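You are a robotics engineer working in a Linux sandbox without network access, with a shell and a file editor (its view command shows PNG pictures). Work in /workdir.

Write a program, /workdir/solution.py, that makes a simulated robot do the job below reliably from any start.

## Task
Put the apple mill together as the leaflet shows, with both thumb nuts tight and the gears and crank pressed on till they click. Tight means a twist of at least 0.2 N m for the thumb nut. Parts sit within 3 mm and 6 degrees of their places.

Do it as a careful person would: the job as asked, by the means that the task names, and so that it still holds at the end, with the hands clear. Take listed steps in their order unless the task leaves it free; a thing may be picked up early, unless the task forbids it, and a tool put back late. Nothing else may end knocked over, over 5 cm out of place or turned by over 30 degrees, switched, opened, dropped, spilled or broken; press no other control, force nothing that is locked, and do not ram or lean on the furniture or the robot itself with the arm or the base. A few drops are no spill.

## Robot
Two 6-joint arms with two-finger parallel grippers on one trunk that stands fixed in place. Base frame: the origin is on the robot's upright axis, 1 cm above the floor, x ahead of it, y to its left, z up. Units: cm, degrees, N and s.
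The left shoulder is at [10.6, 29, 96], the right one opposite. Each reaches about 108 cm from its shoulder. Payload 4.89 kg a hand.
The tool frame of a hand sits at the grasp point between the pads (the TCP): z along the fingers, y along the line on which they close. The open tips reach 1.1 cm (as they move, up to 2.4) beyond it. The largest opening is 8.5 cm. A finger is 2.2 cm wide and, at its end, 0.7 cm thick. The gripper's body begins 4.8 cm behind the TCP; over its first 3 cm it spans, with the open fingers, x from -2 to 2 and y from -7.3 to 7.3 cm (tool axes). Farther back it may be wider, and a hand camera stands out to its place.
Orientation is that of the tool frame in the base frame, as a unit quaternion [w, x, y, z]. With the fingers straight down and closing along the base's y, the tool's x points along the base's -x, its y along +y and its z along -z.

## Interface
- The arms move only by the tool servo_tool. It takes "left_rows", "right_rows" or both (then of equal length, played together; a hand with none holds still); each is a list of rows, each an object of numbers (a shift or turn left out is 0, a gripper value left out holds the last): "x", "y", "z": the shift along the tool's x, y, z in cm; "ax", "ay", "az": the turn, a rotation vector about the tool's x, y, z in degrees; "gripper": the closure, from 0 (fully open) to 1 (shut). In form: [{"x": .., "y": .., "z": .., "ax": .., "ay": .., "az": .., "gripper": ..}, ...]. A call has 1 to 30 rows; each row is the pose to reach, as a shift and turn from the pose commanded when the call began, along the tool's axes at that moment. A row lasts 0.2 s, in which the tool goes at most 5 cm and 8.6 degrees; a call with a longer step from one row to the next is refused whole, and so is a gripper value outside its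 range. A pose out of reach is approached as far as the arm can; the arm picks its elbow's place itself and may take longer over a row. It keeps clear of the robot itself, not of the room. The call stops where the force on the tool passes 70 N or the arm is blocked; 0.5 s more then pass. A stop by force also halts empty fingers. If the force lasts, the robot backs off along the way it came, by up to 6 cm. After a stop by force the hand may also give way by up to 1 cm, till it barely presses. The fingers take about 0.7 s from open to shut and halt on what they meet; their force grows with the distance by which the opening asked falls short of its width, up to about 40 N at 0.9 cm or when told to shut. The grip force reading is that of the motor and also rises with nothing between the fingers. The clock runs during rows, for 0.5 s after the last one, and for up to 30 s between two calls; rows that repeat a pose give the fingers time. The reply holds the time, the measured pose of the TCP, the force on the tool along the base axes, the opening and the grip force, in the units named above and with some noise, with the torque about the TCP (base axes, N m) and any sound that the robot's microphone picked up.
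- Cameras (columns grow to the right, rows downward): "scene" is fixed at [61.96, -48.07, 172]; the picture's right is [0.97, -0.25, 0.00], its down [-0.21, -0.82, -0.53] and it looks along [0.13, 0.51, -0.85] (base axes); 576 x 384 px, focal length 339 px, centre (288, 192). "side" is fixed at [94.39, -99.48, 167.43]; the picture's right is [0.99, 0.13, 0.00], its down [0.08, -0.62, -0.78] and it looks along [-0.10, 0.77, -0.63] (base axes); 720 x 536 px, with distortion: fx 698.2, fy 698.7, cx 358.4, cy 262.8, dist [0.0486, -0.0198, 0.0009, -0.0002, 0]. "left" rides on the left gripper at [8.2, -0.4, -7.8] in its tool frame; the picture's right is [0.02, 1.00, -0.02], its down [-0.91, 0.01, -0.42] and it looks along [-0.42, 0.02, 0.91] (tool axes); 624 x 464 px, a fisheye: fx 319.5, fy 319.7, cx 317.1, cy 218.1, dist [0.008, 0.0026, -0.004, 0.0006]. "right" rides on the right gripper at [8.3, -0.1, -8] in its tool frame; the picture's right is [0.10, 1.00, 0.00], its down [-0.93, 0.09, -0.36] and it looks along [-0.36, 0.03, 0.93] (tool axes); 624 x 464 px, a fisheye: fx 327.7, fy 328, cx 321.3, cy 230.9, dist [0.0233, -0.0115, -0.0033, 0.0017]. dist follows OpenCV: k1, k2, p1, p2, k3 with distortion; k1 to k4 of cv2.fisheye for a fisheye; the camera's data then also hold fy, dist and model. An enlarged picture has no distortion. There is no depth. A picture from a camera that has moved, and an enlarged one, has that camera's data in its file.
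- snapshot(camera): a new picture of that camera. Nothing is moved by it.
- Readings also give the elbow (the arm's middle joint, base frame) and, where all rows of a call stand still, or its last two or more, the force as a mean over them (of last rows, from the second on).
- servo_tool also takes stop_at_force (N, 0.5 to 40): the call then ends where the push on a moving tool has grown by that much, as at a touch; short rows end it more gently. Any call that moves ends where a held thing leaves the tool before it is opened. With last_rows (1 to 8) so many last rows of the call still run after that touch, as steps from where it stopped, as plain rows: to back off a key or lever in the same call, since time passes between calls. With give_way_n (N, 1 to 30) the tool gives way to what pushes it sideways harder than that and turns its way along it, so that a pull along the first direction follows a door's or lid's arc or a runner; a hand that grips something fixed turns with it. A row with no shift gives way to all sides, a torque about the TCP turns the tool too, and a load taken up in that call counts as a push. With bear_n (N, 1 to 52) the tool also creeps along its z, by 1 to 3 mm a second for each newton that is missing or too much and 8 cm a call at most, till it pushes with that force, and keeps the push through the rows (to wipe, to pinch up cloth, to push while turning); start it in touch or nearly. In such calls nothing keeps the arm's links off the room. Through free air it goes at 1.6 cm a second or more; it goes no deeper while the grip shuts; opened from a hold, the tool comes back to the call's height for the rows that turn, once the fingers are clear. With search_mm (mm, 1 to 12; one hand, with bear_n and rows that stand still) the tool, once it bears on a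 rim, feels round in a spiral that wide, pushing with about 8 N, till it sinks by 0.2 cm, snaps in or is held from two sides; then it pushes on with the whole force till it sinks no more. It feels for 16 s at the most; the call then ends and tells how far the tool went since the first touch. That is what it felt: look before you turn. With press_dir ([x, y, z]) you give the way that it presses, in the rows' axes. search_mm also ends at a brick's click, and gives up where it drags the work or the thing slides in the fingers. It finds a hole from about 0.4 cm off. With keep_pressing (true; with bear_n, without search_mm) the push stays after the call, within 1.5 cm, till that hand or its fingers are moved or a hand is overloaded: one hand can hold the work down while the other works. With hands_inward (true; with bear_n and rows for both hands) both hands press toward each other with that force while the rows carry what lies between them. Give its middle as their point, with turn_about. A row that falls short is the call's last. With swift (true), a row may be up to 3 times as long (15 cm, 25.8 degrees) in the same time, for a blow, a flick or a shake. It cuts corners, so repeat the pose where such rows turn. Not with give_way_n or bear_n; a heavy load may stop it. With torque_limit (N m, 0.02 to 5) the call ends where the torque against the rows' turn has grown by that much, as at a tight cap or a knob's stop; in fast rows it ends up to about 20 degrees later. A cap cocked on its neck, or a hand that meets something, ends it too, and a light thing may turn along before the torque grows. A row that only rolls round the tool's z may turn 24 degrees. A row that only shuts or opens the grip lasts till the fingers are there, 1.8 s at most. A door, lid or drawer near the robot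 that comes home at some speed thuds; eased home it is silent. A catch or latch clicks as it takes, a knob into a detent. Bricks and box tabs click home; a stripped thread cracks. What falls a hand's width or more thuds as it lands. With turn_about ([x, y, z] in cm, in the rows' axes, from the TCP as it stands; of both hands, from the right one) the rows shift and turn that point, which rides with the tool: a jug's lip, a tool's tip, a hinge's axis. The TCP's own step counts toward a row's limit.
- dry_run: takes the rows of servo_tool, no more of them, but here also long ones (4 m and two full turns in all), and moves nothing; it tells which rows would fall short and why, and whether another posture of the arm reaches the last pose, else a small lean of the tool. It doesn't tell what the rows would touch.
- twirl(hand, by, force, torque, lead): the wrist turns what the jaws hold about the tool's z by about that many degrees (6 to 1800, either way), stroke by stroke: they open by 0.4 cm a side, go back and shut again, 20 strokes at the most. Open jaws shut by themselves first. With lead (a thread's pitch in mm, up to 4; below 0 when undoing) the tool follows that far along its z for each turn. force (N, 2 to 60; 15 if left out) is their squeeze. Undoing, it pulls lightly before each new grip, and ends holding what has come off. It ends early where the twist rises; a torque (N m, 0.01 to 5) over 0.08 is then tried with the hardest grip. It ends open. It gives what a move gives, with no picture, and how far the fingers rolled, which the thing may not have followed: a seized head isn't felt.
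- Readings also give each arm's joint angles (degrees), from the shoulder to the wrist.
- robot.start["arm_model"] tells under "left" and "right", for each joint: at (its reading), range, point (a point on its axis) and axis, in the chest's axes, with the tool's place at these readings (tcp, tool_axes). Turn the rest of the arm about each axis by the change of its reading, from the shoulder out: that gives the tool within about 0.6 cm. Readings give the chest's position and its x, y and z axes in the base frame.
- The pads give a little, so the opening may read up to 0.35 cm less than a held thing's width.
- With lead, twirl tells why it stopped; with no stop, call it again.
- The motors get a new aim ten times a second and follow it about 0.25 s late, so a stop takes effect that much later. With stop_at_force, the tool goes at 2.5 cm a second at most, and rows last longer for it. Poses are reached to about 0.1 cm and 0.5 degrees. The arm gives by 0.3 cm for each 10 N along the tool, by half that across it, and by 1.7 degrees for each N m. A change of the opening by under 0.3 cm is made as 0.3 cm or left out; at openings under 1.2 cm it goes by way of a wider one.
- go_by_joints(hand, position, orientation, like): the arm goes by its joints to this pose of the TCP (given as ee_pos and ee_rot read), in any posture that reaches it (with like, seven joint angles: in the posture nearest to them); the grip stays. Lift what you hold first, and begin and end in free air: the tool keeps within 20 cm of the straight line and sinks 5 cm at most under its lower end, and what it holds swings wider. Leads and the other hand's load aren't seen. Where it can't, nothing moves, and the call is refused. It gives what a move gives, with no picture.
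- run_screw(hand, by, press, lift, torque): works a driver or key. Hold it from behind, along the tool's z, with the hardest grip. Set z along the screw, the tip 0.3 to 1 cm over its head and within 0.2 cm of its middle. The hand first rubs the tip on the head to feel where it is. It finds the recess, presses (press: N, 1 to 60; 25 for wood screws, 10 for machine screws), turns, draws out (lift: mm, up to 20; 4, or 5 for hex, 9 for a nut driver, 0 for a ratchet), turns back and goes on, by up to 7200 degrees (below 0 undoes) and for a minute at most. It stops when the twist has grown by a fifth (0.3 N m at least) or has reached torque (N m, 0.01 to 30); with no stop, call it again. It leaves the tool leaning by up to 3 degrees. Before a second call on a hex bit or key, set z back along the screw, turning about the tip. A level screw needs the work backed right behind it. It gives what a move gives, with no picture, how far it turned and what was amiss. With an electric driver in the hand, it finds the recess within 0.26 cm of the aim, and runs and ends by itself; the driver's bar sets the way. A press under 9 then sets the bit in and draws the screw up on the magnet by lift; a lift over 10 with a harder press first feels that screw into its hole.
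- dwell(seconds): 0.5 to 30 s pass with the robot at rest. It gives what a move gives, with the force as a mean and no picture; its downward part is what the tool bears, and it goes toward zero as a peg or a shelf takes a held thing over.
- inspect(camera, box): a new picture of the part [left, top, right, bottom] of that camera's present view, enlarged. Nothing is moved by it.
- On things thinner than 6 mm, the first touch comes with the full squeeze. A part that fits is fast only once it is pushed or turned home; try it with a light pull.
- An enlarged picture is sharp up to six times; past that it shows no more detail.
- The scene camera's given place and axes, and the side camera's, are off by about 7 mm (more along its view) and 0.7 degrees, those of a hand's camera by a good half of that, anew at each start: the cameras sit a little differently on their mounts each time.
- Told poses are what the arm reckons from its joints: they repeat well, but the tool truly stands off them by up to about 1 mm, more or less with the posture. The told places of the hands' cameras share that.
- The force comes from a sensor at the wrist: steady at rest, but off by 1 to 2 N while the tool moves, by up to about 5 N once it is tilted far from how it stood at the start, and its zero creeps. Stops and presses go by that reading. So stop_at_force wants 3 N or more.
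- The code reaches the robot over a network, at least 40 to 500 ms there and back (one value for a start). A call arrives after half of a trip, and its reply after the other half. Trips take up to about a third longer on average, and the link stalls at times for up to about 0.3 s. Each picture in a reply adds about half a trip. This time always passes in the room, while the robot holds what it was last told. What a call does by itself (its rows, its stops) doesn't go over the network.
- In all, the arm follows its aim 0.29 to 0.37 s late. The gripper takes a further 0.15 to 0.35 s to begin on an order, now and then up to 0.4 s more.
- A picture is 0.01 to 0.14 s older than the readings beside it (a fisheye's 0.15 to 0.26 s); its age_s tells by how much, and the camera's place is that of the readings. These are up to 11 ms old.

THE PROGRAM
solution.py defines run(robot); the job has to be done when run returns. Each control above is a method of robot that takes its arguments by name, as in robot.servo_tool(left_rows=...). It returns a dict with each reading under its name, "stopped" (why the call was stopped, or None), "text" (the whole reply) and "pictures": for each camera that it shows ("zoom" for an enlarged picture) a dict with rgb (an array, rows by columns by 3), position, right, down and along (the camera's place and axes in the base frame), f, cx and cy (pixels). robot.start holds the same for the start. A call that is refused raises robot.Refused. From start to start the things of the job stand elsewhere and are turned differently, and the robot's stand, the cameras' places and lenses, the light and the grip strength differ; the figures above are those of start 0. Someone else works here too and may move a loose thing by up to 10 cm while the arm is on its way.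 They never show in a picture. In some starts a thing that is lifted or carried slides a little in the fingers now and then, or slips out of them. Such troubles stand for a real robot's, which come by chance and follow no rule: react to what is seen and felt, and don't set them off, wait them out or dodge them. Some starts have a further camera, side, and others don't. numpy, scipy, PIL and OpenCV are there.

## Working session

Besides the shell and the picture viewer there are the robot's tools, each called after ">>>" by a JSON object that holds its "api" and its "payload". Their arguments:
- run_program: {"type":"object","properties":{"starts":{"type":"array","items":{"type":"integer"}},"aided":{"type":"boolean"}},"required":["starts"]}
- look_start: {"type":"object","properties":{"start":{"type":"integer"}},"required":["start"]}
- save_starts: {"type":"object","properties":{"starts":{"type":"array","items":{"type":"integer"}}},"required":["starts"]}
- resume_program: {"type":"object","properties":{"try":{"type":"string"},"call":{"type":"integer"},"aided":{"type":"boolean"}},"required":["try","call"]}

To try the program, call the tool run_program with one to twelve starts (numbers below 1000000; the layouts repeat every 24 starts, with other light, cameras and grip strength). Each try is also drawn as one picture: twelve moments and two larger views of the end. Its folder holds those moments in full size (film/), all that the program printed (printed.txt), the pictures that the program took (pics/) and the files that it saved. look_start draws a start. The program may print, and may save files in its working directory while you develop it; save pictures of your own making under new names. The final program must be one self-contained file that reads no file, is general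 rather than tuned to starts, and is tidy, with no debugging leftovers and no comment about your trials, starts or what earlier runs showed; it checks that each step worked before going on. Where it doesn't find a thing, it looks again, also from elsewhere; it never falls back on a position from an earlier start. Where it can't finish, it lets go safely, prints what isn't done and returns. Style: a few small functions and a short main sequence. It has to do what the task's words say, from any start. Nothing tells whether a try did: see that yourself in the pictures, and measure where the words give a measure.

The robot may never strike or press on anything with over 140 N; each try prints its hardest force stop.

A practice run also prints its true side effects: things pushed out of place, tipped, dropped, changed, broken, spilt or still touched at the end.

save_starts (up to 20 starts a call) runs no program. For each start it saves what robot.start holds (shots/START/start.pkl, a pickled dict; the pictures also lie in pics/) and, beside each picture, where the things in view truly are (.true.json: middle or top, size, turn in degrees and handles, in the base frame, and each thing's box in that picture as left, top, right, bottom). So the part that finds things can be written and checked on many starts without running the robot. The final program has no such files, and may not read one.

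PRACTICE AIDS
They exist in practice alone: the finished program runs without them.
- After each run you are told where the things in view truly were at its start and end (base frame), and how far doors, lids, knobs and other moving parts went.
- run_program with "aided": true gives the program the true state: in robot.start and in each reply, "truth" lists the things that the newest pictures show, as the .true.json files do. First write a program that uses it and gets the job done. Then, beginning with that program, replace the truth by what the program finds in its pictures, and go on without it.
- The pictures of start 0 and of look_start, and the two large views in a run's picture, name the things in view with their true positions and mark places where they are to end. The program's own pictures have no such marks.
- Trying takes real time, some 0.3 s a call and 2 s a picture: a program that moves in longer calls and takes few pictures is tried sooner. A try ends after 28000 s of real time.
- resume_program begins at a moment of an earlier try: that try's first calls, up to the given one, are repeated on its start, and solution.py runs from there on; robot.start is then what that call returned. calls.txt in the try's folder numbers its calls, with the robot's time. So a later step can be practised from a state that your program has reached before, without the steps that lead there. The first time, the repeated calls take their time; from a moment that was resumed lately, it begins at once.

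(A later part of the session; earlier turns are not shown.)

```bash
cd /workdir && cat src/c_vision.py src/d_arm.py src/e_calibrate.py
```

```text
# ---------------------------------------------------------------- fitting shapes to pictures

def camera_pose(picture):
    axes = np.array([picture["right"], picture["down"], picture["along"]], float).T
    return pose(Rotation.from_matrix(axes).as_matrix(), picture["position"])


class View:
    """A picture, its lens, and the camera's pose; `blinds` are the shapes that ride in front of it."""

    def __init__(self, picture, correction=np.eye(4), blinds=(), hand=None):
        self.told, self.hand, self.blinds = camera_pose(picture), hand, blinds
        self.pose = self.told @ correction
        self.rgb = np.asarray(picture["rgb"])
        self.size = np.array(self.rgb.shape[1::-1])
        self.f = np.array([picture["f"], picture.get("fy", picture["f"])])
        self.centre = np.array([picture["cx"], picture["cy"]]) - 0.5
        self.model, self.dist = picture.get("model"), picture.get("dist")

    @cached_property
    def image(self):
        """Smoothed, on a scale on which an edge is about as strong in shade as in light."""
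        return np.log(cv2.GaussianBlur(np.float32(self.rgb), (0, 0), 0.7) + 40)

    def project(self, points, field=1.6):
        """Pixels of points in the base frame; those outside the lens's field land far off."""
        p = (np.asarray(points, float) - self.pose[:3, 3]) @ self.pose[:3, :3]
        xy = p[:, :2] / np.maximum(p[:, 2:], 1e-3)
        r = norm(xy, axis=1, keepdims=True) + 1e-9
        if self.model == "fisheye":
            t = np.arctan(r)
            xy = xy / r * t * np.polyval([*self.dist[::-1], 1], t * t)
        return np.where(r < field, xy * self.f + self.centre, -1e4)

    def rays(self, pixels):
        """Directions of pixels of the fisheye, in the camera's axes."""
        xy = cv2.fisheye.undistortPoints(((pixels - self.centre) / self.f)[None], np.eye(3), np.float64(self.dist))[0]
        return unit(np.c_[xy, np.ones(len(xy))])

    def holds(self, pixels, rim=4):
        return ((pixels > rim) & (pixels < self.size - 1 - rim)).all(1)

    @cached_property
    def mask(self):
        """Where the gripper doesn't block the view."""
        mask = np.ones(self.size[::-1], np.uint8)
        for shape, T in self.blinds:
            for solid in shape.solids:
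                pixels = self.project(apply(self.pose @ T, np.vstack(solid[:2])), 1e4)
                cv2.fillConvexPoly(mask, cv2.convexHull(np.int32(pixels)), 0)
        return mask

    def clear(self, points):
        """Which far points lie in the picture and beside the gripper."""
        pixels = self.project(points)
        columns, rows = np.clip(pixels, 0, self.size - 1).astype(int).T
        return self.holds(pixels) & (self.mask[rows, columns] > 0)

    def sees(self, points, things):
        """Which points lie in the picture with none of the (shape, pose) things in front."""
        seen = self.holds(self.project(points))
        eye = self.pose[:3, 3]
        for shape, T in [*things, *((shape, self.pose @ T) for shape, T in self.blinds)]:
            rays, middle = unit(points - eye), apply(T, shape.middle) - eye
            near = seen & (norm(np.cross(rays, middle), axis=1) < shape.radius)
            if near.any():
                seen[near] = ~shape.hides(apply(inv(T), points[near]), apply(inv(T), eye))
        return seen

    def edges(self, shape, T, others=()):
        """The shape's visible edge samples, in its own frame."""
        edges = shape.edges(apply(inv(T), self.pose[:3, 3]))
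        points = apply(T, edges[:, :3])
        across = norm(np.cross(unit(points - self.pose[:3, 3]), edges[:, 3:] @ T[:3, :3].T), axis=1)
        return edges[self.sees(points, [(shape, T), *others]) & (across > 0.3)]


class Scan:
    """The picture's edge strength along a short line across each of a shape's edge samples."""

    def __init__(self, view, edges, T, sigma=None, reach=6):
        points = edges[:, :3]
        self.pixels = view.project(apply(T, points))
        along = unit(view.project(apply(T, points + 0.01 * edges[:, 3:])) - self.pixels)
        self.normals = np.c_[-along[:, 1], along[:, 0]]
        moved = [view.project(apply(T @ motion(v), points)) - self.pixels for v in np.eye(6) * 0.01]
        self.slopes = np.clip(np.einsum("kni,ni->nk", moved, self.normals) / 0.01, -500, 500)
        if sigma is not None:
            reach = int(np.clip(2.5 * np.percentile(norm(self.slopes * sigma, axis=1), 90), reach, 90))
        self.reach = reach
        lines = self.pixels[:, None] + np.arange(-reach - 1, reach + 2)[:, None] * self.normals[:, None]
        strips = [cv2.remap(view.image, np.float32(lines + k * along[:, None]), None, cv2.INTER_LINEAR,
                            borderMode=cv2.BORDER_REPLICATE) for k in (-2, -1, 0, 1, 2)]
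        mean, ends = sum(strips) / 5, (strips[4] + strips[3] - strips[1] - strips[0])[:, 1:-1] / 6
        self.strength = np.maximum(norm(mean[:, 2:] - mean[:, :-2], axis=2) / 2 - norm(ends, axis=2), 0)
        self.peaks = (self.strength >= ndimage.maximum_filter1d(self.strength, 5, axis=1)) \
            * self.strength ** 2 / (self.strength ** 2 + 0.04 ** 2)
        self.peaks[:, [0, -1]] = 0

    def nearest(self, width):
        """Offset (pixels) and quality (0 to 1) of the best edge near each sample."""
        offsets = np.arange(-self.reach, self.reach + 1)
        best = np.clip((self.peaks * np.exp(-0.5 * (offsets / width) ** 2)).argmax(1), 1, 2 * self.reach - 1)
        rows = np.arange(len(best))
        a, b, c = (self.strength[rows, best + k] for k in (-1, 0, 1))
        return offsets[best] + np.clip((c - a) / (2 * (2 * b - a - c) + 1e-6), -0.5, 0.5), self.peaks[rows, best]

    def support(self):
        offsets, quality = self.nearest(1.5)
        return quality * np.exp(-0.5 * (offsets / 1.2) ** 2)

    def votes(self, moves, blur):
        """How well each of many small moves of the shape lays its edges on the picture's."""
        width = max(1.0, float(np.median(norm(self.slopes * blur, axis=1))))
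        spread = ndimage.grey_dilation(self.peaks, size=(1, 2 * round(width / 2) + 1))
        spread = np.pad(ndimage.gaussian_filter1d(spread, width * 0.7, axis=1), ((0, 0), (1, 1)))
        rows = np.arange(0, len(spread), len(spread) // 250 + 1)
        columns = np.clip((moves @ self.slopes[rows].T + self.reach + 1.5).astype(int), 0, 2 * self.reach + 2)
        return spread[rows, columns].mean(1) * len(spread)


# A fitted pose, the share of its edges that the pictures bear out, their number, and the weight of the fit.
Fit = namedtuple("Fit", "pose score count weight")


def search(scans, sigma, offset):
    """The move, within sigma of the expected pose, that the scans vote for most."""
    random = np.random.default_rng(0)
    total = sum(len(scan.pixels) for scan in scans)
    moves = random.normal(size=(1500, 6)) * sigma
    moves[0] = 0
    for share in (0.3, 0.15, 0.07):
        votes = sum(scan.votes(moves, sigma * share) for scan in scans) / total
        best = moves[np.argsort(0.004 * (((moves + offset) / sigma) ** 2).sum(1) - votes)[:30]]
        moves = np.vstack([best, np.repeat(best, 25, 0) + random.normal(size=(750, 6)) * sigma * share * 0.7])
    return best[0]


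def fit(shape, expected, views, sigma, others=(), coarse=True):
    """Lays the shape's edges on those of the pictures; sigma tells how far off it may be, in its own axes."""
    sigma, T, weight = np.array(sigma, float), expected, np.zeros((6, 6))

    def visible():
        return [(view, edges) for view in views for edges in [view.edges(shape, T, others)] if len(edges) > 5]

    for share in (1.0, 0.3) if coarse else ():
        scans = [Scan(view, edges, T, sigma * share) for view, edges in visible()]
        if scans:
            T = T @ motion(search(scans, sigma * share, numbers(inv(expected) @ T) * share))
    seen = visible()
    if not seen:
        return Fit(expected, 0.0, 0, weight)
    for width in (3.0, 2.0, 1.5, 1.2, 1.0, 1.0):
        weight, pull = np.zeros((6, 6)), -numbers(inv(expected) @ T) / sigma ** 2
        for view, edges in seen:
            scan = Scan(view, edges, T)
            offsets, quality = scan.nearest(width)
            weighted = scan.slopes.T * quality / (1 + (offsets / width) ** 2) ** 2 * 0.3
            weight, pull = weight + weighted @ scan.slopes, pull + weighted @ offsets
        T = T @ motion(np.linalg.solve(weight + np.diag(sigma ** -2), pull))
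    support = np.concatenate([Scan(view, edges, T).support() for view, edges in seen])
    return Fit(T, float(support.mean()), len(support), weight)
# ---------------------------------------------------------------- the arms

HANDS = ("left", "right")
MIRROR = np.diag([1.0, -1, 1, 1])
SHOULDER = np.array([6.0, -42.0, 96.0])
UPPER_ARM, FOREARM, WRIST_ASIDE, WRIST_AHEAD, HAND_LENGTH = 42.5, 39.2, 13.35, 10.0, 24.2
JOINT_RANGE = np.array([(-120, 120), (-90, 110), (3, 162), (-65, 270), (10, 170), (-175, 175)])


def mirrored(side, T):
    """The left arm is the mirror image of the right one."""
    return T if side == "right" else MIRROR @ T @ MIRROR


def links(q):
    upper = shift(*SHOULDER) @ turn("z", q[0]) @ turn("y", q[1])
    lower = upper @ shift(z=UPPER_ARM) @ turn("y", q[2])
    wrist = lower @ shift(0, WRIST_ASIDE, FOREARM) @ turn("y", -q[3])
    return upper, lower, wrist, wrist @ shift(WRIST_AHEAD) @ turn("x", 90 - q[4])


def tool_pose(side, q):
    return mirrored(side, links(q)[3] @ turn("z", -q[5]) @ shift(z=-HAND_LENGTH) @ DOWN)


def posture(side, T):
    """Joint angles for a tool pose, or for an array of them; NaN where the arm can't take it."""
    T = mirrored(side, T)
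    x, y, z = np.moveaxis(T[..., :3, 3] - HAND_LENGTH * T[..., :3, 2] - SHOULDER, -1, 0)
    with np.errstate(invalid="ignore"):
        pan = np.arctan2(y, x) - np.arcsin(WRIST_ASIDE / np.hypot(x, y))
        c, s = np.cos(pan)[..., None], np.sin(pan)[..., None]
        ahead, aside = c * T[..., 0, :3] + s * T[..., 1, :3], c * T[..., 1, :3] - s * T[..., 0, :3]
        pitch = np.arctan2(-ahead[..., 2], -T[..., 2, 2])
        a = np.sqrt(x * x + y * y - WRIST_ASIDE ** 2) - WRIST_AHEAD * np.cos(pitch)
        b = z + WRIST_AHEAD * np.sin(pitch)
        elbow = np.arccos((a * a + b * b - UPPER_ARM ** 2 - FOREARM ** 2) / (2 * UPPER_ARM * FOREARM))
        lift = np.arctan2(a, b) - np.arctan2(FOREARM * np.sin(elbow), UPPER_ARM + FOREARM * np.cos(elbow))
        q = np.degrees(np.stack([pan, lift, elbow, lift + elbow - pitch, np.arccos(aside[..., 2]),
                                 np.arctan2(aside[..., 0], aside[..., 1])], -1))
    return np.where(((q > JOINT_RANGE[:, 0]) & (q < JOINT_RANGE[:, 1])).all(-1, keepdims=True), q, np.nan)


def strain(side, T):
    """How awkward a tool pose is for the arm: 0 at ease, infinite near a limit."""
    _, _, elbow, _, bend, roll = np.moveaxis(posture(side, T), -1, 0)
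    excess = np.maximum([(abs(elbow - 85) - 51) / 19, (abs(bend - 90) - 40) / 27, (abs(roll) - 135) / 32], 0)
    return np.where((excess < 1).all(0), 3 * (excess ** 2).sum(0), np.inf)


# For each link, the balls (x, y, z, radius) that cover it.
LINK_BALLS = [np.array(balls, float) for balls in (
    [(0, 13.8, z, 7) for z in range(0, 44, 7)] + [(0, 6, UPPER_ARM, 7)],
    [(0, 0, z, 6.5 if z < 6 else 5.3) for z in range(0, 41, 5)] + [(0, 5, FOREARM, 5.3)],
    [(x, 0, 0, 5.2) for x in (-2, 2, 6)],
    [(0, 0, z, 5) for z in (2, -2, -6)] + [(0, 0, -10, 4.5)])]
WRIST, TRUNK_FRONT = slice(-9, None), 16


def arm_balls(side, q):
    middles = np.vstack([apply(T, balls[:, :3]) for T, balls in zip(links(q), LINK_BALLS)])
    return middles * (1, 1 if side == "right" else -1, 1), np.vstack(LINK_BALLS)[:, 3]


@lru_cache(None)
def jaws(opening):
    """The gripper up to its flange, in the tool frame."""
    half, tip = opening / 2, tip_reach(opening)
    levels = [(tip, PAD / 2, half, half + 0.75), (tip - 3.8, PAD / 2, half, half + 1.35),
              (tip - 4.8, 1.95, half - 0.4, half + 2.8), (-6.2 - 0.2 * opening, 1.95, 0, 6.2 + 0.17 * opening),
              (-10.3, 1.95, 0, 5.0 + 0.3 * opening)]
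    outlines = [box(span(x), (inner, outer), (z, z)).low for z, x, inner, outer in levels]
    finger = [Solid(a, b) for a, b in zip(outlines, outlines[1:])]
    return Shape(twice(finger) + [box(span(1.95), span(4.2), (-7, -4.8)), box(span(3.2), span(3.8), (-10.3, -7.5))])


def housing(camera):
    """The flange, the camera and their fittings, in the tool frame."""
    x, y, z = camera[:3, 3]
    strut = Solid(box((2, 4), span(1.3), (-13, -13)).low, box(span(1.4, x + 0.6), span(1.3, y), (z - 2.4, z - 2.4)).low)
    return Shape(lathe((-15, 4.1), (-10.3, 3.9)) + [strut, box((-5.6, -3), span(1.8), (-12.2, -8.2))]
                 + placed(camera, [box(span(1.5), span(1.5), (-3.2, 0.1))]))


def straight(A, B, step=4.5, angle=8.0):
    """The poses along the straight way from A to B."""
    distance, degrees = apart(A, B)
    count = max(1, math.ceil(max(distance / step, degrees / angle)))
    return [between(A, B, k / count) for k in range(1, count + 1)]


def sweep(side, a, b):
    """The tool's poses while the joints go evenly from one posture to another."""
    count = 1
    while True:
        poses = [tool_pose(side, a + (b - a) * k / count) for k in range(count + 1)]
        excess = (np.array([apart(A, B) for A, B in zip(poses, poses[1:])]) / (4.4, 7.6)).max()
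        if excess <= 1:
            return poses[1:]
        count = max(count + 1, int(count * excess))


class Trouble(Exception):
    """A step didn't go as planned."""


class Arm:
    """One arm: its readings, its moves and its camera. `load` is the thing in its fingers."""

    def __init__(self, robot, side):
        self.robot, self.side = robot, side
        self.mounts, self.correction, self.load, self.clicked = [], np.eye(4), None, False
        self.read(robot.start)
        self.aim = self.pose
        self.look()
        self.housing = housing(self.mount)

    def read(self, reply):
        w, x, y, z = reply[self.side + "_ee_rot"]
        self.pose = pose(Rotation.from_quat([x, y, z, w]).as_matrix(), reply[self.side + "_ee_pos"])
        self.joints = np.delete(reply[self.side + "_joint angles"], 2)
        self.opening = reply[self.side + "_gripper_width"]
        self.force = np.array(reply[self.side + "_contact_force"])
        self.stopped = reply["stopped"] or ""
        self.clicked |= bool(re.search("heard.*(snap|click)", reply["text"]))
        self.text = reply["text"]  #dbg

    def call(self, tool, aim=None, **arguments):
        """Runs one of the robot's tools; rows count from its aim, which the readings show only roughly."""
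        try:
            self.read(getattr(self.robot, tool)(**arguments))
        except self.robot.Refused as refusal:
            raise Trouble(f"a move was refused ({refusal})") from refusal
        lag = np.zeros(6) if aim is None or self.stopped else numbers(inv(self.pose) @ aim)
        give = np.repeat((0.04, 0.2), 3) * max(1, norm(self.force) - 2)
        self.aim = self.pose @ motion(np.clip(lag, -give, give))
        trace(self, tool, aim, arguments)  #dbg
        if self.load and self.opening < 0.5 * self.load.grip.width:
            part, self.load = self.load, None
            raise Trouble(f"the {part.kind.name} slipped out of the fingers")

    def follow(self, poses, opening=None, **options):
        """Leads the tool through the poses; False if it was stopped on the way."""
        rows = [T for A, B in zip([self.aim, *poses], poses) for T in straight(A, B, 4.8, 8.4)]
        grip = {} if opening is None else {"gripper": float(np.clip(1 - opening / WIDEST, 0, 1))}
        while rows:
            count = len(list(itertools.takewhile(lambda T: apart(self.aim, T)[1] < 170, rows[:30])))
            steps = [dict(zip(("x", "y", "z", "ax", "ay", "az"), numbers(inv(self.aim) @ T).tolist()), **grip)
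                     for T in rows[:count]]
            self.call("servo_tool", rows[count - 1], **{self.side + "_rows": steps}, **options)
            if self.stopped:
                return False
            rows = [T for B in rows[count:count + 1] for T in straight(self.aim, B, 4.8, 8.4)] + rows[count + 1:]
        return True

    def slide(self, T, step=2.5, opening=None, **options):
        return self.follow(straight(self.aim, T, step, 2 * step + 1) + [T], opening, **options)

    def open(self, opening):
        self.follow([self.aim], opening)

    def feel(self, direction):
        """Bears lightly in that direction and feels round for a way in."""
        self.call("servo_tool", **{self.side + "_rows": [{}] * 3}, bear_n=8, search_mm=3,
                  press_dir=(direction @ self.pose[:3, :3]).tolist())

    def look(self):
        reply = self.robot.snapshot(camera=self.side)
        picture = reply["pictures"][self.side]
        self.mounts.append(numbers(inv(self.pose) @ camera_pose(picture)))
        self.mount = motion(trim_mean(self.mounts, 0.25))
        self.pose = camera_pose(picture) @ inv(self.mount)
        blind = jaws(round(self.opening, 1)), inv(self.mount @ self.correction)
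        keep(self, picture, reply)  #dbg
        return View(picture, self.correction, [blind], self.side)
# ---------------------------------------------------------------- calibrating the hand cameras

def features(view):
    grey = cv2.createCLAHE(3.0, (4, 4)).apply(cv2.cvtColor(view.rgb, cv2.COLOR_RGB2GRAY))
    spots, codes = cv2.SIFT_create(1500, contrastThreshold=0.02).detectAndCompute(grey, None)
    return view.rays(np.array([spot.pt for spot in spots]) - 0.25), np.sqrt(codes / codes.sum(1, keepdims=True))


def crossing(A, B, a, b):
    """For rays a and b of cameras A and B: by how many degrees they miss, where they meet, and how squarely."""
    a, b = np.einsum("...ij,...j->...i", A[..., :3, :3], a), np.einsum("...ij,...j->...i", B[..., :3, :3], b)
    base, normal = B[..., :3, 3] - A[..., :3, 3], np.cross(a, b)
    sine = norm(normal, axis=1) + 1e-9
    along_a, along_b = ((np.cross(base, ray) * normal).sum(1) / sine ** 2 for ray in (b, a))
    miss = np.degrees((normal * base).sum(1) / sine / np.hypot(along_a, along_b))
    return miss, A[..., :3, 3] + along_a[:, None] * a, sine * (np.minimum(along_a, along_b) > 18)


def shared_rays(views):
    """The features that two views share: the numbers of both views, and the rays in each."""
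    found, matches = [features(view) for view in views], []
    for i, j in itertools.combinations(range(len(views)), 2):
        likeness = found[i][1] @ found[j][1].T
        second, best = 1 - np.partition(likeness, -2, axis=1)[:, -2:].T
        a, b = found[i][0], found[j][0][likeness.argmax(1)]
        miss, _, sine = crossing(views[i].told, views[j].told, a, b)
        good = (best < 0.62 * second) & (abs(miss) < 1.8) & (sine > 0.08)
        matches.append((np.full(good.sum(), i), np.full(good.sum(), j), a[good], b[good]))
    return [np.concatenate(column) for column in zip(*matches)]


def calibrate(views):
    """Adjusts the views' poses till they agree; returns each camera's correction and the points seen."""
    i, j, a, b = shared_rays(views)
    hands = np.array([view.hand for view in views])
    prior = np.kron(inv(0.4 ** 2 * (hands[:, None] == hands) + 0.035 ** 2 * np.eye(len(views))), np.eye(6))
    errors, rows = np.zeros((len(views), 6)), np.arange(len(i))
    for width in (1.0, 0.7, 0.5, 0.35, 0.25, 0.18, 0.12, 0.1, 0.1, 0.1):
        poses = np.array([view.told @ motion(error) for view, error in zip(views, errors)])
        miss, points, sine = crossing(poses[i], poses[j], a, b)
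        slopes = np.zeros((len(i), len(views), 6))
        for k, step in enumerate(map(motion, np.eye(6) * 0.01)):
            slopes[rows, i, k] = (crossing(poses[i] @ step, poses[j], a, b)[0] - miss) / 0.01
            slopes[rows, j, k] = (crossing(poses[i], poses[j] @ step, a, b)[0] - miss) / 0.01
        slopes = slopes.reshape(len(i), -1)
        weighted = slopes.T / (width ** 2 + miss ** 2) / (1 + (miss / width) ** 2)
        errors -= np.linalg.solve(weighted @ slopes + prior, weighted @ miss + prior @ errors.ravel()).reshape(-1, 6)
    for view, error in zip(views, errors):
        view.pose = view.told @ motion(error)
    log('calibration', len(i), (abs(miss) < 0.1).sum(), np.bincount(np.r_[i, j][np.tile(abs(miss) < 0.1, 2)]), [(errors[hands == h].mean(0), errors[hands == h].std(0)) for h in HANDS])  #dbg
    return {hand: motion(errors[hands == hand].mean(0)) for hand in HANDS}, points[(abs(miss) < 0.1) & (sine > 0.25)]


def commonest(values, width):
    """The value round which most of the values gather."""
    middle = values[(abs(values[:, None] - values) < width).sum(1).argmax()]
    return float(np.median(values[abs(values - middle) < 2 * width]))
```

```bash
cd /workdir && cat src/f_find.py src/g_bench.py src/h_plan.py
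```

```text
# ---------------------------------------------------------------- finding things on the table

CELL = 0.25


class TopView:
    """Maps of the edges that the views agree on, at any height over a patch of the table."""

    def __init__(self, views, low, high, table):
        self.views, self.low, self.table, self.levels = views, np.array(low, float), table, {}
        self.size = (np.ceil((high - self.low) / CELL / 4) * 4).astype(int)

    def level(self, height):
        """Edge directions as doubled angles, so that texture with no direction cancels out."""
        if height not in self.levels:
            xs, ys = np.meshgrid(*(self.low[k] + (np.arange(0, self.size[k], 4) + 1.5) * CELL for k in (0, 1)))
            points = np.c_[xs.ravel(), ys.ravel(), np.full(xs.size, self.table + height)]
            total, weights = np.zeros((*self.size[::-1], 2), np.float32), 0.25
            for view in self.views:
                rays = view.pose[:3, 3] - points
                weight = np.clip(unit(rays)[:, 2] * 3 - 1.5, 0.02, 1) * view.clear(points) * np.minimum(1, 45 / norm(rays, axis=1))
                weight = cv2.erode(np.float32(weight.reshape(xs.shape)), None)
                weight, pixels = (cv2.resize(np.float32(a), tuple(self.size))
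                                  for a in (weight, view.project(points).reshape(*xs.shape, 2)))
                total += weight[..., None] * directions(cv2.remap(view.image, pixels, None, cv2.INTER_LINEAR))
                weights += weight
            total /= weights[..., None]
            self.levels[height] = cv2.split(cv2.GaussianBlur(total, (0, 0), 0.7) - 0.7 * cv2.blur(total, (13, 13)))
        return self.levels[height]

    def match(self, kind, stance):
        """The poses, best first, at which the outline of a part in that stance lies on the most edges."""
        edges = outline(kind, stance)
        reach = norm(edges[:, :2], axis=1).max()
        border = math.ceil(reach / CELL) + 1
        heights = np.round(edges[:, 2] * 2) / 2
        maps = {height: [np.pad(m, border) for m in self.level(height)] for height in set(heights)}
        period = 360 / sum((stance @ T @ inv(stance))[2, 2] > 0.999 for T in kind.alike)
        best, yaws = np.zeros(self.size[::-1], np.float32), np.zeros(self.size[::-1], np.float32)
        for yaw in np.linspace(0, period, math.ceil(math.radians(period) * reach / 0.6), endpoint=False):
            cells = np.round(apply(turn("z", yaw), edges[:, :3])[:, :2] / CELL).astype(int) + border
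            angles = 2 * (np.arctan2(edges[:, 4], edges[:, 3]) + math.radians(yaw))
            score = np.zeros_like(best)
            for (x, y), angle, height in zip(cells, angles, heights):
                for share, part in zip((-math.cos(angle), -math.sin(angle)), maps[height]):
                    cv2.scaleAdd(part[y:y + len(best), x:x + best.shape[1]], share / len(edges), score, score)
            yaws[score > best] = yaw
            best = np.maximum(best, score)
        ys, xs = np.nonzero((best == ndimage.maximum_filter(best, 11)) & (best > max(0.04, 0.55 * best.max())))
        return [(best[y, x], shift(*(self.low + CELL * np.array([x, y])), self.table) @ turn("z", yaws[y, x]) @ stance)
                for y, x in sorted(zip(ys, xs), key=lambda cell: -best[cell])]


def directions(image):
    gx, gy = cv2.Sobel(image, -1, 1, 0, scale=1 / 8), cv2.Sobel(image, -1, 0, 1, scale=1 / 8)
    xx, xy, yy = (cv2.transform(a, np.ones((1, 3), np.float32)) for a in (gx * gx, gx * gy, gy * gy))
    return cv2.merge([xx - yy, 2 * xy]) / (xx + yy + 0.06 ** 2)[..., None]


def outline(kind, stance):
    """Some level edges of a part in that stance, as they show from above."""
    eye = apply(inv(stance), 1000 * UP)
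    edges = kind.shape.edges(eye)
    edges = edges[~kind.shape.hides(edges[:, :3] + 0.1 * unit(eye), eye)]
    edges = np.c_[apply(stance, edges[:, :3]), edges[:, 3:] @ stance[:3, :3].T]
    edges = edges[abs(edges[:, 5]) < 0.3]
    covered = (norm(edges[:, None, :2] - edges[:, :2], axis=2) < 0.25) & (edges[:, None, 2] < edges[:, 2] - 0.3)
    edges = edges[~covered.any(1)]
    return edges[np.random.default_rng(0).permutation(len(edges))[:max(80, int(3 * kind.shape.radius))]]


def lying(T, place, yaw):
    """Uncertainty of a thing that lies on the table, in its own axes."""
    up = abs(T[2, :3])
    return np.r_[place * (1 - up) + 0.06 * up, 0.15 * (1 - up) + yaw * up]


def best_views(views, shape, T, count=3):
    points = apply(T, shape.corners[::len(shape.corners) // 20 + 1])

    def worth(view):
        ray = view.pose[:3, 3] - points.mean(0)
        return view.clear(points).mean() ** 2 * ray[2] / (ray @ ray)

    return sorted(views, key=worth, reverse=True)[:count]


def merit(found):
    return (found.score - 0.25) * found.count ** 0.25


def is_free(shape, T, others):
    """Whether none of the other things is in that place already."""
    return all(gap(shape, T, other, P) > -0.45 and norm(apply(T, shape.middle) - apply(P, other.middle)) > 1.5
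               for other, P in others)


def candidates(top, kind, others=(), most=4):
    """Fits of the kind at the places where the top view suggests it."""
    guesses = sorted((guess for stance in kind.stances for guess in top.match(kind, stance)), key=lambda g: -g[0])
    guesses = [T for _, T in guesses if is_free(kind.shape, T, others)][:most]
    if kind is FRAME:
        guesses += [T @ turn("z", 180) for T in guesses[:most // 2]]
    fits = [fit(kind.shape, T, best_views(top.views, kind.shape, T), lying(T, 0.3, 30 / kind.shape.radius), others)
            for T in guesses]
    return sorted(fits, key=merit, reverse=True)


def tell_rollers(views, kinds, poses, others):
    """Which kind of roller lies at each of the poses, and which way it points, as (kind, pose)."""
    others = [*others, *((ROLLER.shape, T @ shift(z=-0.3)) for T in poses)]

    @lru_cache(None)
    def evidence(kind, number, angle):
        T, total = poses[number] @ turn("z", angle), 0.0
        for view in best_views(views, kind.shape, T, 6):
            edges = view.edges(kind.shape, T, others)
            ends = edges[abs(edges[:, 1]) > 8.3]
            total += (Scan(view, ends, T).support() - 0.3).sum() if len(ends) else 0
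        log('roller', kind.name, number, angle, round(total))  #dbg
        return total

    ways = [[max(((kind, number, angle) for angle in (0, 180)), key=lambda way: evidence(*way))
             for number, kind in enumerate(order)] for order in itertools.permutations(kinds, len(poses))]
    best = max(ways, key=lambda choice: sum(evidence(*way) for way in choice))
    return [(kind, poses[number] @ turn("z", angle)) for kind, number, angle in best]


def find_leaflet(views, points, table):
    """The leaflet is the leaning plane that most of the raised points lie on."""
    points = points[(points[:, 2] > table + 1) & (points[:, 2] < table + 28) & (norm(points[:, :2], axis=1) < 160)]
    options = []
    for yaw in range(-60, 61):
        ahead, aside, up = apply(turn("z", -yaw), points).T
        foot = ahead - (up - table) / math.tan(math.radians(60))
        middle = commonest(foot, 0.25)
        on = abs(foot - middle) < 0.35
        options.append((on.sum(), turn("z", yaw) @ shift(middle, np.percentile(aside[on], (1, 99)).mean(), table)))
    count, T = max(options, key=lambda option: option[0])
    found = fit(LEAFLET.shape, T, best_views(views, LEAFLET.shape, T, 5), (0.2, 2, 0.03, 0.1, 0.3, 0.7))
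    return [found.pose] if count > 40 else []


def on_table(tabletop, points, rim):
    """Whether all the points are at least `rim` inside the table top at that pose."""
    return (abs(apply(inv(tabletop), points)[..., :2]) < TABLE.shape.corners[:, :2].max(0) - rim).all((-1, -2))


def find_table(top, points):
    """The table top is the oblong that lies on edges, and round the points that were seen at its height."""
    grain = points[abs(points[:, 2] - top.table) < 0.25, None]
    return max(top.match(TABLE, np.eye(4)), key=lambda guess: guess[0] * on_table(guess[1], grain, -1).mean() ** 3)[1]
# ---------------------------------------------------------------- the bench: what is where, and how to get there

class Thing:
    """`seat` is its pose on the frame once it is fitted; `held` is its pose in the tool that has it by `grip`."""

    def __init__(self, kind, pose):
        self.kind, self.shape, self.pose = kind, kind.shape, pose
        self.seat = self.grip = self.held = None


# Tool poses of the right arm, mirrored for the left: x, y, and turns about z, x and y.
SURVEY = [shift(x, y, 109) @ turn("z", a) @ turn("x", b) @ turn("y", c) @ DOWN for x, y, a, b, c in (
    (80, -30, -100, -15, 25), (78, -72, -90, 0, 15), (66, -60, 10, 25, -10), (70, -44, 130, 10, -10),
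    (80, -46, 90, 10, 30), (74, -6, 90, -15, 25), (68, -20, -10, -20, -10))]
VIEWPOINTS = (shift(), shift(-7, -4, 1), shift(-4, 3, 2))
PARKED = shift(40, -68, 113) @ turn("z", -45) @ DOWN
PARKED_JOINTS = posture("right", PARKED)
WORKSPACE = np.array([(42, -94), (132, 94)])
STOCK = (FRAME, HOPPER, GUARD, DISH, ROLLER, REST, BOARD, CRANK, LARGE_GEAR, SMALL_GEAR, BAR, NUT, CRATE)
MOVABLE = (HOPPER, GUARD, DISH, BOARD, CRANK, LARGE_GEAR, SMALL_GEAR, BAR, NUT)
SEEN = 0.42


def raised(side, T, level):
    """The pose lifted to a level, and drawn toward the shoulder as far as that needs."""
    inward = unit((mirrored(side, shift(*SHOULDER))[:3, 3] - T[:3, 3]) * (1, 1, 0))
    poses = [shift(*(inward * pull + UP * max(0, level - T[2, 3]))) @ T for pull in range(0, 30, 2)]
    return next((U for U in poses if posture(side, U)[2] > 14), None)


class Bench:
    def __init__(self, robot):
        self.arms = [Arm(robot, side) for side in HANDS]
        self.things, self.viewpoints = [], itertools.cycle(VIEWPOINTS)
        self.table = self.tabletop = self.frame = self.workplace = None

    def all(self, kind):
        return [thing for thing in self.things if thing.kind is kind]

    def fitted(self):
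        return [thing for thing in self.things if thing.seat is not None]

    def loose(self):
        """The parts that may be moved out of the way."""
        return [thing for thing in self.things if thing.kind in MOVABLE and thing.seat is None]

    def imagine(self, gone, added=()):
        bench = copy.copy(self)
        bench.things = [thing for thing in self.things if thing not in gone] + list(added)
        return bench

    def besides(self, *things):
        return [(thing.shape, thing.pose) for thing in self.things if thing not in things]

    def other(self, arm):
        return self.arms[arm is self.arms[0]]

    def put(self, thing, T):
        """Notes a thing's new pose; the fitted parts go along with the frame."""
        thing.pose = T
        for part in self.fitted():
            part.pose = self.frame.pose @ part.seat

    def room(self, arm, T, opening, part=None, held=None, enough=1.0, alone=False):
        """The least gap round the arm with its tool at T, about to take a part or holding it.

        If it works alone, the other arm counts as parked."""
        q, fingers, other = posture(arm.side, T), jaws(round(opening, 1)), self.other(arm)
        if np.isnan(q).any() or apply(T, fingers.corners)[:, 2].min() < self.table + 0.1:
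            return -1.0
        balls, radii = arm_balls(arm.side, q)
        if (balls[WRIST, 0] - radii[WRIST]).min() < TRUNK_FRONT:
            return -1.0
        shapes = [(fingers, T), (arm.housing, T)] + ([] if held is None else [(part.shape, T @ held)])
        gaps = [enough, (balls[:, 2] - radii).min() - self.table - 1]
        gaps += [apply(P, shape.corners)[:, 2].min() - self.table for shape, P in shapes[1:]]
        there = mirrored(other.side, PARKED) if alone else other.pose
        for shape, P in self.besides(part) + [(jaws(round(other.opening, 1)), there), (other.housing, there)]:
            gaps += [gap(*moving, shape, P, enough) for moving in shapes]
            gaps.append(shape.closest(apply(inv(P), balls[WRIST]), enough + 5.5) - 5.5)
            if min(gaps) < -0.3:
                return -1.0
        their, sizes = arm_balls(other.side, PARKED_JOINTS if alone else other.joints)
        gaps.append((norm(balls[:, None] - their, axis=2) - radii[:, None] - sizes).min() - 2)
        return min(gaps + [shape.closest(apply(inv(P), their), enough + 8) - 8 for shape, P in shapes])

    def route(self, arm, goal, opening):
        """The lowest way to the goal that keeps well clear of everything."""
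        load, start = arm.load, arm.aim
        for margin, level in itertools.product((2.5, 0.8), self.table + np.array([0, 10, 14, 18, 22, 26, 30, 35, 40, 46])):
            a, b = raised(arm.side, start, level), raised(arm.side, goal, level)
            if a is None or b is None:
                continue
            across = sweep(arm.side, posture(arm.side, a), posture(arm.side, b))
            legs = straight(start, a, 2) + straight(b, goal, 2)
            needs = [min(norm((T - end)[:axes, 3]) for end in (start, goal))
                     for poses, axes in ((across, 3), (legs, 2)) for T in poses]
            if all(self.room(arm, T, opening, load, load and load.held, 2.6) > min(margin, 0.35 * need - 0.3)
                   for T, need in zip(across + legs, needs)):
                return straight(start, a) + [a] + across + straight(b, goal) + [goal] * 2
        raise Trouble(f"there is no free way for the {arm.side} arm")

    def travel(self, arm, goal, opening=None):
        if not arm.follow(self.route(arm, goal, max(arm.opening, opening or 0)), opening):
            raise Trouble(f"the {arm.side} arm was {arm.stopped}")
        if arm.load:
            self.put(arm.load, arm.pose @ arm.load.held)

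    def park(self, arm):
        goal = mirrored(arm.side, PARKED)
        if self.table is None:
            arm.follow(sweep(arm.side, arm.joints, posture(arm.side, goal)))
        elif apart(arm.pose, goal)[0] > 2:
            self.travel(arm, goal)

    def measure(self, thing, views, sigma, coarse=True):
        found = fit(thing.shape, thing.pose, views, sigma, self.besides(thing), coarse)
        log('    fit', thing.kind.name, round(found.score, 2), found.count, numbers(inv(thing.pose) @ found.pose))  #dbg
        drawn(views, thing, found, self.besides(thing))  #dbg
        return found

    def confirm(self, thing, view, sigma):
        found = self.measure(thing, [view], sigma)
        if found.score < SEEN:
            raise Trouble(f"the {thing.kind.name} is not where it was")
        self.put(thing, found.pose)

    def tour(self):
        """Pictures of the whole table from high above it, each time from somewhat different places."""
        views, aside = [], next(self.viewpoints)
        for arm in self.arms[::-1]:
            self.park(self.other(arm))
            for T in SURVEY:
                way = sweep(arm.side, arm.joints, posture("right", aside @ T))
                arm.follow(way + way[-1:] * 2, WIDEST)
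                views.append(arm.look())
        return views

    def survey(self):
        """Looks over the table, and finds whatever is new or no longer where it was."""
        views = self.tour()
        if self.table is None:
            self.get_bearings(views)
        top = TopView(views, *WORKSPACE, self.table)
        self.forget_moved(views, [thing for thing in self.things if thing.seat is None and thing.kind is not LEAFLET])
        self.look_for(FRAME, top)
        if not self.all(FRAME):
            raise Trouble("the frame is not to be seen")
        self.frame = self.all(FRAME)[0]
        self.put(self.frame, self.frame.pose)
        for kind in STOCK:
            self.look_for(kind, top)

    def get_bearings(self, views):
        corrections, points = calibrate(views)
        for arm in self.arms:
            arm.correction = corrections[arm.side]
        over = ((points[:, :2] > WORKSPACE[0]) & (points[:, :2] < WORKSPACE[1])).all(1) & (points[:, 2] > 40)
        self.table = commonest(points[over, 2], 0.12)
        self.tabletop = find_table(TopView(views, *WORKSPACE, self.table), points)
        self.things = [Thing(LEAFLET, T) for T in find_leaflet(views, points, self.table)]

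    def forget_moved(self, views, things):
        for thing in things:
            found = self.measure(thing, best_views(views, thing.shape, thing.pose), lying(thing.pose, 0.1, 1), False)
            if found.score < SEEN:
                self.things.remove(thing)

    def look_for(self, kind, top):
        kinds = [LONG_ROLLER, SHORT_ROLLER] if kind is ROLLER else [kind] * kind.count
        for thing in self.things:
            if thing.kind in kinds:
                kinds.remove(thing.kind)
        others, poses = self.besides(*self.fitted() * (kind is FRAME)), []
        for found in candidates(top, kind, others, 2 + 2 * len(kinds)) if kinds else ():
            free = is_free(kind.shape, found.pose, others + [(kind.shape, T) for T in poses])
            if found.score > SEEN and free and len(poses) < len(kinds):
                poses.append(found.pose)
                log('found', kind.name, round(found.score, 2), found.pose[:3, 3], round(heading(found.pose)))  #dbg
        finds = tell_rollers(top.views, kinds, poses, others) if kind is ROLLER else zip(kinds, poses)
        self.things += [Thing(*find) for find in finds]
# ---------------------------------------------------------------- choosing arms, grips and places

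BACK, PLAY, RELEASE, STOPOVER = 9.0, 1.6, 0.8, 7.0

# One arm takes a part at `start` and brings it to `end`; `direct` is False if that is only a stopover.
Plan = namedtuple("Plan", "cost arm part grip start end direct")
NO_PLAN = Plan(np.inf, *[None] * 6)

# Poses that will do for a part, the way by which it leaves them, the hands that may be used,
# how far it is turned on there, and whether it takes a firm grip.
Goal = namedtuple("Goal", "poses way hands twist firm", defaults=[3 * UP, HANDS, 0, False])

# The room that the mill takes up while it is built, and the room that the hands need round it.
MILL = Kind("mill", Shape([box(span(11), (-12, 9.5), (0, 1.8)), box(span(8.2), (-11, 8), (1.8, 16.7)),
                           box(span(3.5), (8, 9.65), span(0.6, AXLE_HEIGHT))]))
WORKROOM = Shape([box(span(13), (-14, 11.5), (0, 20)), box(span(10), (-26, 19), (5, 20))])


class Holds:
    """The ways for an arm to hold a part at a goal; the fingers open by `play` there."""

    def __init__(self, bench, arm, part, goal, play=PLAY):
        self.bench, self.arm, self.part, self.way, self.play, self.judged = bench, arm, part, goal.way, play, {}
        self.poses = (np.array(goal.poses)[:, None] @ part.kind.alike).reshape(-1, 4, 4)
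        tools = self.poses @ np.array([grip.pose for grip in part.kind.grips])[:, None]
        lean = np.degrees(np.arccos(np.clip(-tools[..., 2, 2], -1, 1)))
        costs = np.where((lean < (3 if goal.twist else 72)) & (arm.side in goal.hands), (lean / 30) ** 2, np.inf)
        onward = [tools @ turn("z", angle) for angle in range(0, goal.twist + 1, 20)]
        costs += np.max([strain(arm.side, T) for T in (tools @ shift(z=-BACK), shift(*goal.way) @ tools, *onward)], 0)
        costs[[goal.firm and grip.cost >= ROUGH for grip in part.kind.grips]] = np.inf
        self.bounds = dict(zip(part.kind.grips, costs))

    def crowding(self, grip, P):
        """How near the hand comes to other things there: 0 if far, infinite if it might touch."""
        T, wide, least = P @ grip.pose, grip.width + self.play, 1.0
        if gap(self.arm.housing, T, self.part.shape, P) < 0.5:
            return np.inf
        stations = [(T, wide), (T, grip.width), (T @ shift(z=-2), wide), (T @ shift(z=-5), wide),
                    (shift(*self.way / 3) @ T, grip.width), (shift(*self.way) @ T, grip.width), (T @ shift(z=-BACK), wide)]
        for U, opening in stations:
            least = min(least, self.bench.room(self.arm, U, opening, self.part, alone=True))
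            if least < 0.15:
                return np.inf
        rolls = posture(self.arm.side, np.array([U for U, _ in stations]))[:, 5]
        return 4 * (1 - least) ** 2 if np.ptp(rolls) < 90 else np.inf

    def best(self, grip):
        """The cost and the part's pose for the best use of one grip."""
        if grip not in self.judged:
            best, bounds = (np.inf, None), self.bounds[grip]
            for p in np.argsort(bounds):
                if bounds[p] >= best[0] - 0.2:
                    break
                best = min(best, (bounds[p] + self.crowding(grip, self.poses[p]), self.poses[p]), key=first)
            self.judged[grip] = best
        return self.judged[grip]


def best_carry(takes, puts):
    """The best hand and grip with which to both take a part and put it down."""
    best = NO_PLAN
    options = [(take.bounds[grip].min() + put.bounds[grip].min() + grip.cost, grip, take, put)
               for take, put in zip(takes, puts) for grip in take.bounds]
    for bound, grip, take, put in sorted(options, key=first):
        if bound >= best.cost - 0.2:
            break
        cost, start = take.best(grip)
        if cost < best.cost:
            more, end = put.best(grip)
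            best = min(best, Plan(cost + more + grip.cost, take.arm, take.part, grip, start, end, True), key=first)
    return best


def free_spots(bench, part, middle, keep_out=(), room=2.0):
    """Poses on the table, nearest to `middle` first, where the part has room round it."""
    grid = np.mgrid[48:105:3, -75:76:3].reshape(2, -1).T
    stances = [T for T in part.kind.stances if apply(T, part.shape.corners)[:, 2].min() < 0.2]
    period = 360 / sum(part.kind.alike[:, 2, 2] > 0.999)
    random, others = np.random.default_rng(0), [*bench.besides(part), *keep_out]
    for x, y in grid[np.argsort(norm(grid - middle, axis=1))]:
        for stance, yaw in itertools.product(stances, np.arange(random.uniform(0, min(60, period)), period, 60)):
            T = shift(x, y, bench.table) @ turn("z", yaw) @ stance
            if on_table(bench.tabletop, apply(T, part.shape.corners), 3) and all(gap(part.shape, T, *o, room) >= room for o in others):
                yield T


def both_hands(bench, part, goal, play=PLAY):
    return [Holds(bench, arm, part, goal, play) for arm in bench.arms]


def can_hold(hands, most=np.inf):
    return any(holds.best(grip)[0] < most for holds in hands for grip in holds.bounds)


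def plan_carry(bench, part, goal):
    """Brings the part to the goal, or else to the first of one or two stopovers on the table."""
    takes, puts = both_hands(bench, part, Goal([part.pose])), both_hands(bench, part, goal, RELEASE)
    best, reached, leading = best_carry(takes, puts), [], []
    spots = free_spots(bench, part, (68, 0.3 * goal.poses[0][1, 3])) if can_hold(takes) and can_hold(puts) else ()
    for count, spot in zip(range(200), spots):
        if best.cost < STOPOVER + 2 + count / 6:
            break
        there = both_hands(bench, part, Goal([spot]))
        leg, onward = best_carry(takes, there)._replace(direct=False), best_carry(there, puts).cost
        best = min(best, leg._replace(cost=leg.cost + STOPOVER + onward), key=first)
        reached.append((leg.cost, there, leg))
        leading.append((onward, there))
    for (cost, here, leg), (onward, there) in itertools.product(sorted(reached, key=first)[:40], sorted(leading, key=first)[:10]):
        cost += 2 * STOPOVER + onward
        if cost < best.cost - STOPOVER:
            best = min(best, leg._replace(cost=cost + best_carry(here, there).cost), key=first)
    return best


def rear_arm(bench, F):
    """The arm on the side to which the frame turns its back."""
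    return bench.arms[int(F[1, 1] < 0)]


def plan_prop(bench, F, x, alone=False):
    """A pose for the shut fingers 1 cm behind the back wall, under the shaft at x."""
    arm, tips, options = rear_arm(bench, F), box(span(PAD / 2), span(0.75), span(0, tip_reach(0))).low, []
    for swing, lean, roll in itertools.product(range(-60, 61, 10), (50, 35, 65), range(0, 360, 30)):
        T = turn("z", swing) @ turn("x", -lean) @ DOWN @ turn("z", roll)
        ends = apply(T, tips)
        T = F @ shift(x - ends[:, 0].mean(), WALL + 1.9 - ends[:, 1].min(), 7.5 - ends[:, 2].mean()) @ T
        options.append((strain(arm.side, T) + (swing / 30) ** 2 + 0.3 * (roll % 90 > 0), T))
    return next((T for cost, T in sorted(options, key=first) if cost < 9
                 and all(bench.room(arm, U, 0, alone=alone) > 0.9 for U in (T, T @ shift(z=-4)))), None)


def workplaces(bench):
    """Poses for the frame, the best first, at which one arm can work at its front and the other at its back.

    With each come the loose parts that lie in the way."""
    frame = bench.frame
    poses = np.array([frame.pose] + [shift(x, y, bench.table) @ turn("z", yaw) for x in range(62, 90, 2)
                                     for y in range(-32, 33, 2) for yaw in (-30, -15, 0, 15, 165, 180, 195, 210)])
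    seats = np.array([apply(T, circle(WALL, 4)) for T in poses])
    reach = np.hypot(seats[..., 0] - SHOULDER[0], abs(seats[..., 1]) + SHOULDER[1]).max(1)
    outward, across = -poses[:, 0, 1], abs(poses[:, 1, 3])
    costs = (np.maximum([reach - 77, across - 20, 20 * outward], 0) ** 2).sum(0) / 16
    costs[1:] += 2 + norm(poses[1:, :3, 3] - frame.pose[:3, 3], axis=1) / 20
    corners = np.array([apply(T, frame.shape.corners) for T in poses])
    costs[(reach > 84.5) | (outward > 0.3) | (outward < -0.6) | ~on_table(bench.tabletop, corners, 0)] = np.inf
    things, blocks = [thing for thing in bench.things if thing is not frame], []
    for thing in things:
        points = np.unique((2 * apply(thing.pose, thing.shape.skin)[:, :2]).round(), axis=0) / 2
        local = (points - poses[:, None, :2, 3]) @ poses[:, :2, :2] - frame.shape.middle[:2]
        gaps = (abs(local) - (11, 10.75)).max(2).min(1) - 2 * (thing.kind is LEAFLET)
        clearing = 1.5 + thing.shape.radius / 5 if thing.kind in MOVABLE else np.inf
        blocks.append(gaps < 1.5)
        costs += np.where(gaps < 1.5, clearing, np.maximum(5 - gaps, 0) ** 2 / 16)
    for k in np.argsort(costs)[:np.isfinite(costs).sum()]:
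        log('workplace', poses[k][:3, 3], round(heading(poses[k])), round(costs[k], 1), round(reach[k], 1), [thing.kind.name for thing, block in zip(things, blocks) if block[k] and k])  #dbg
        yield poses[k], [thing for thing, block in zip(things, blocks) if k and block[k]]
```

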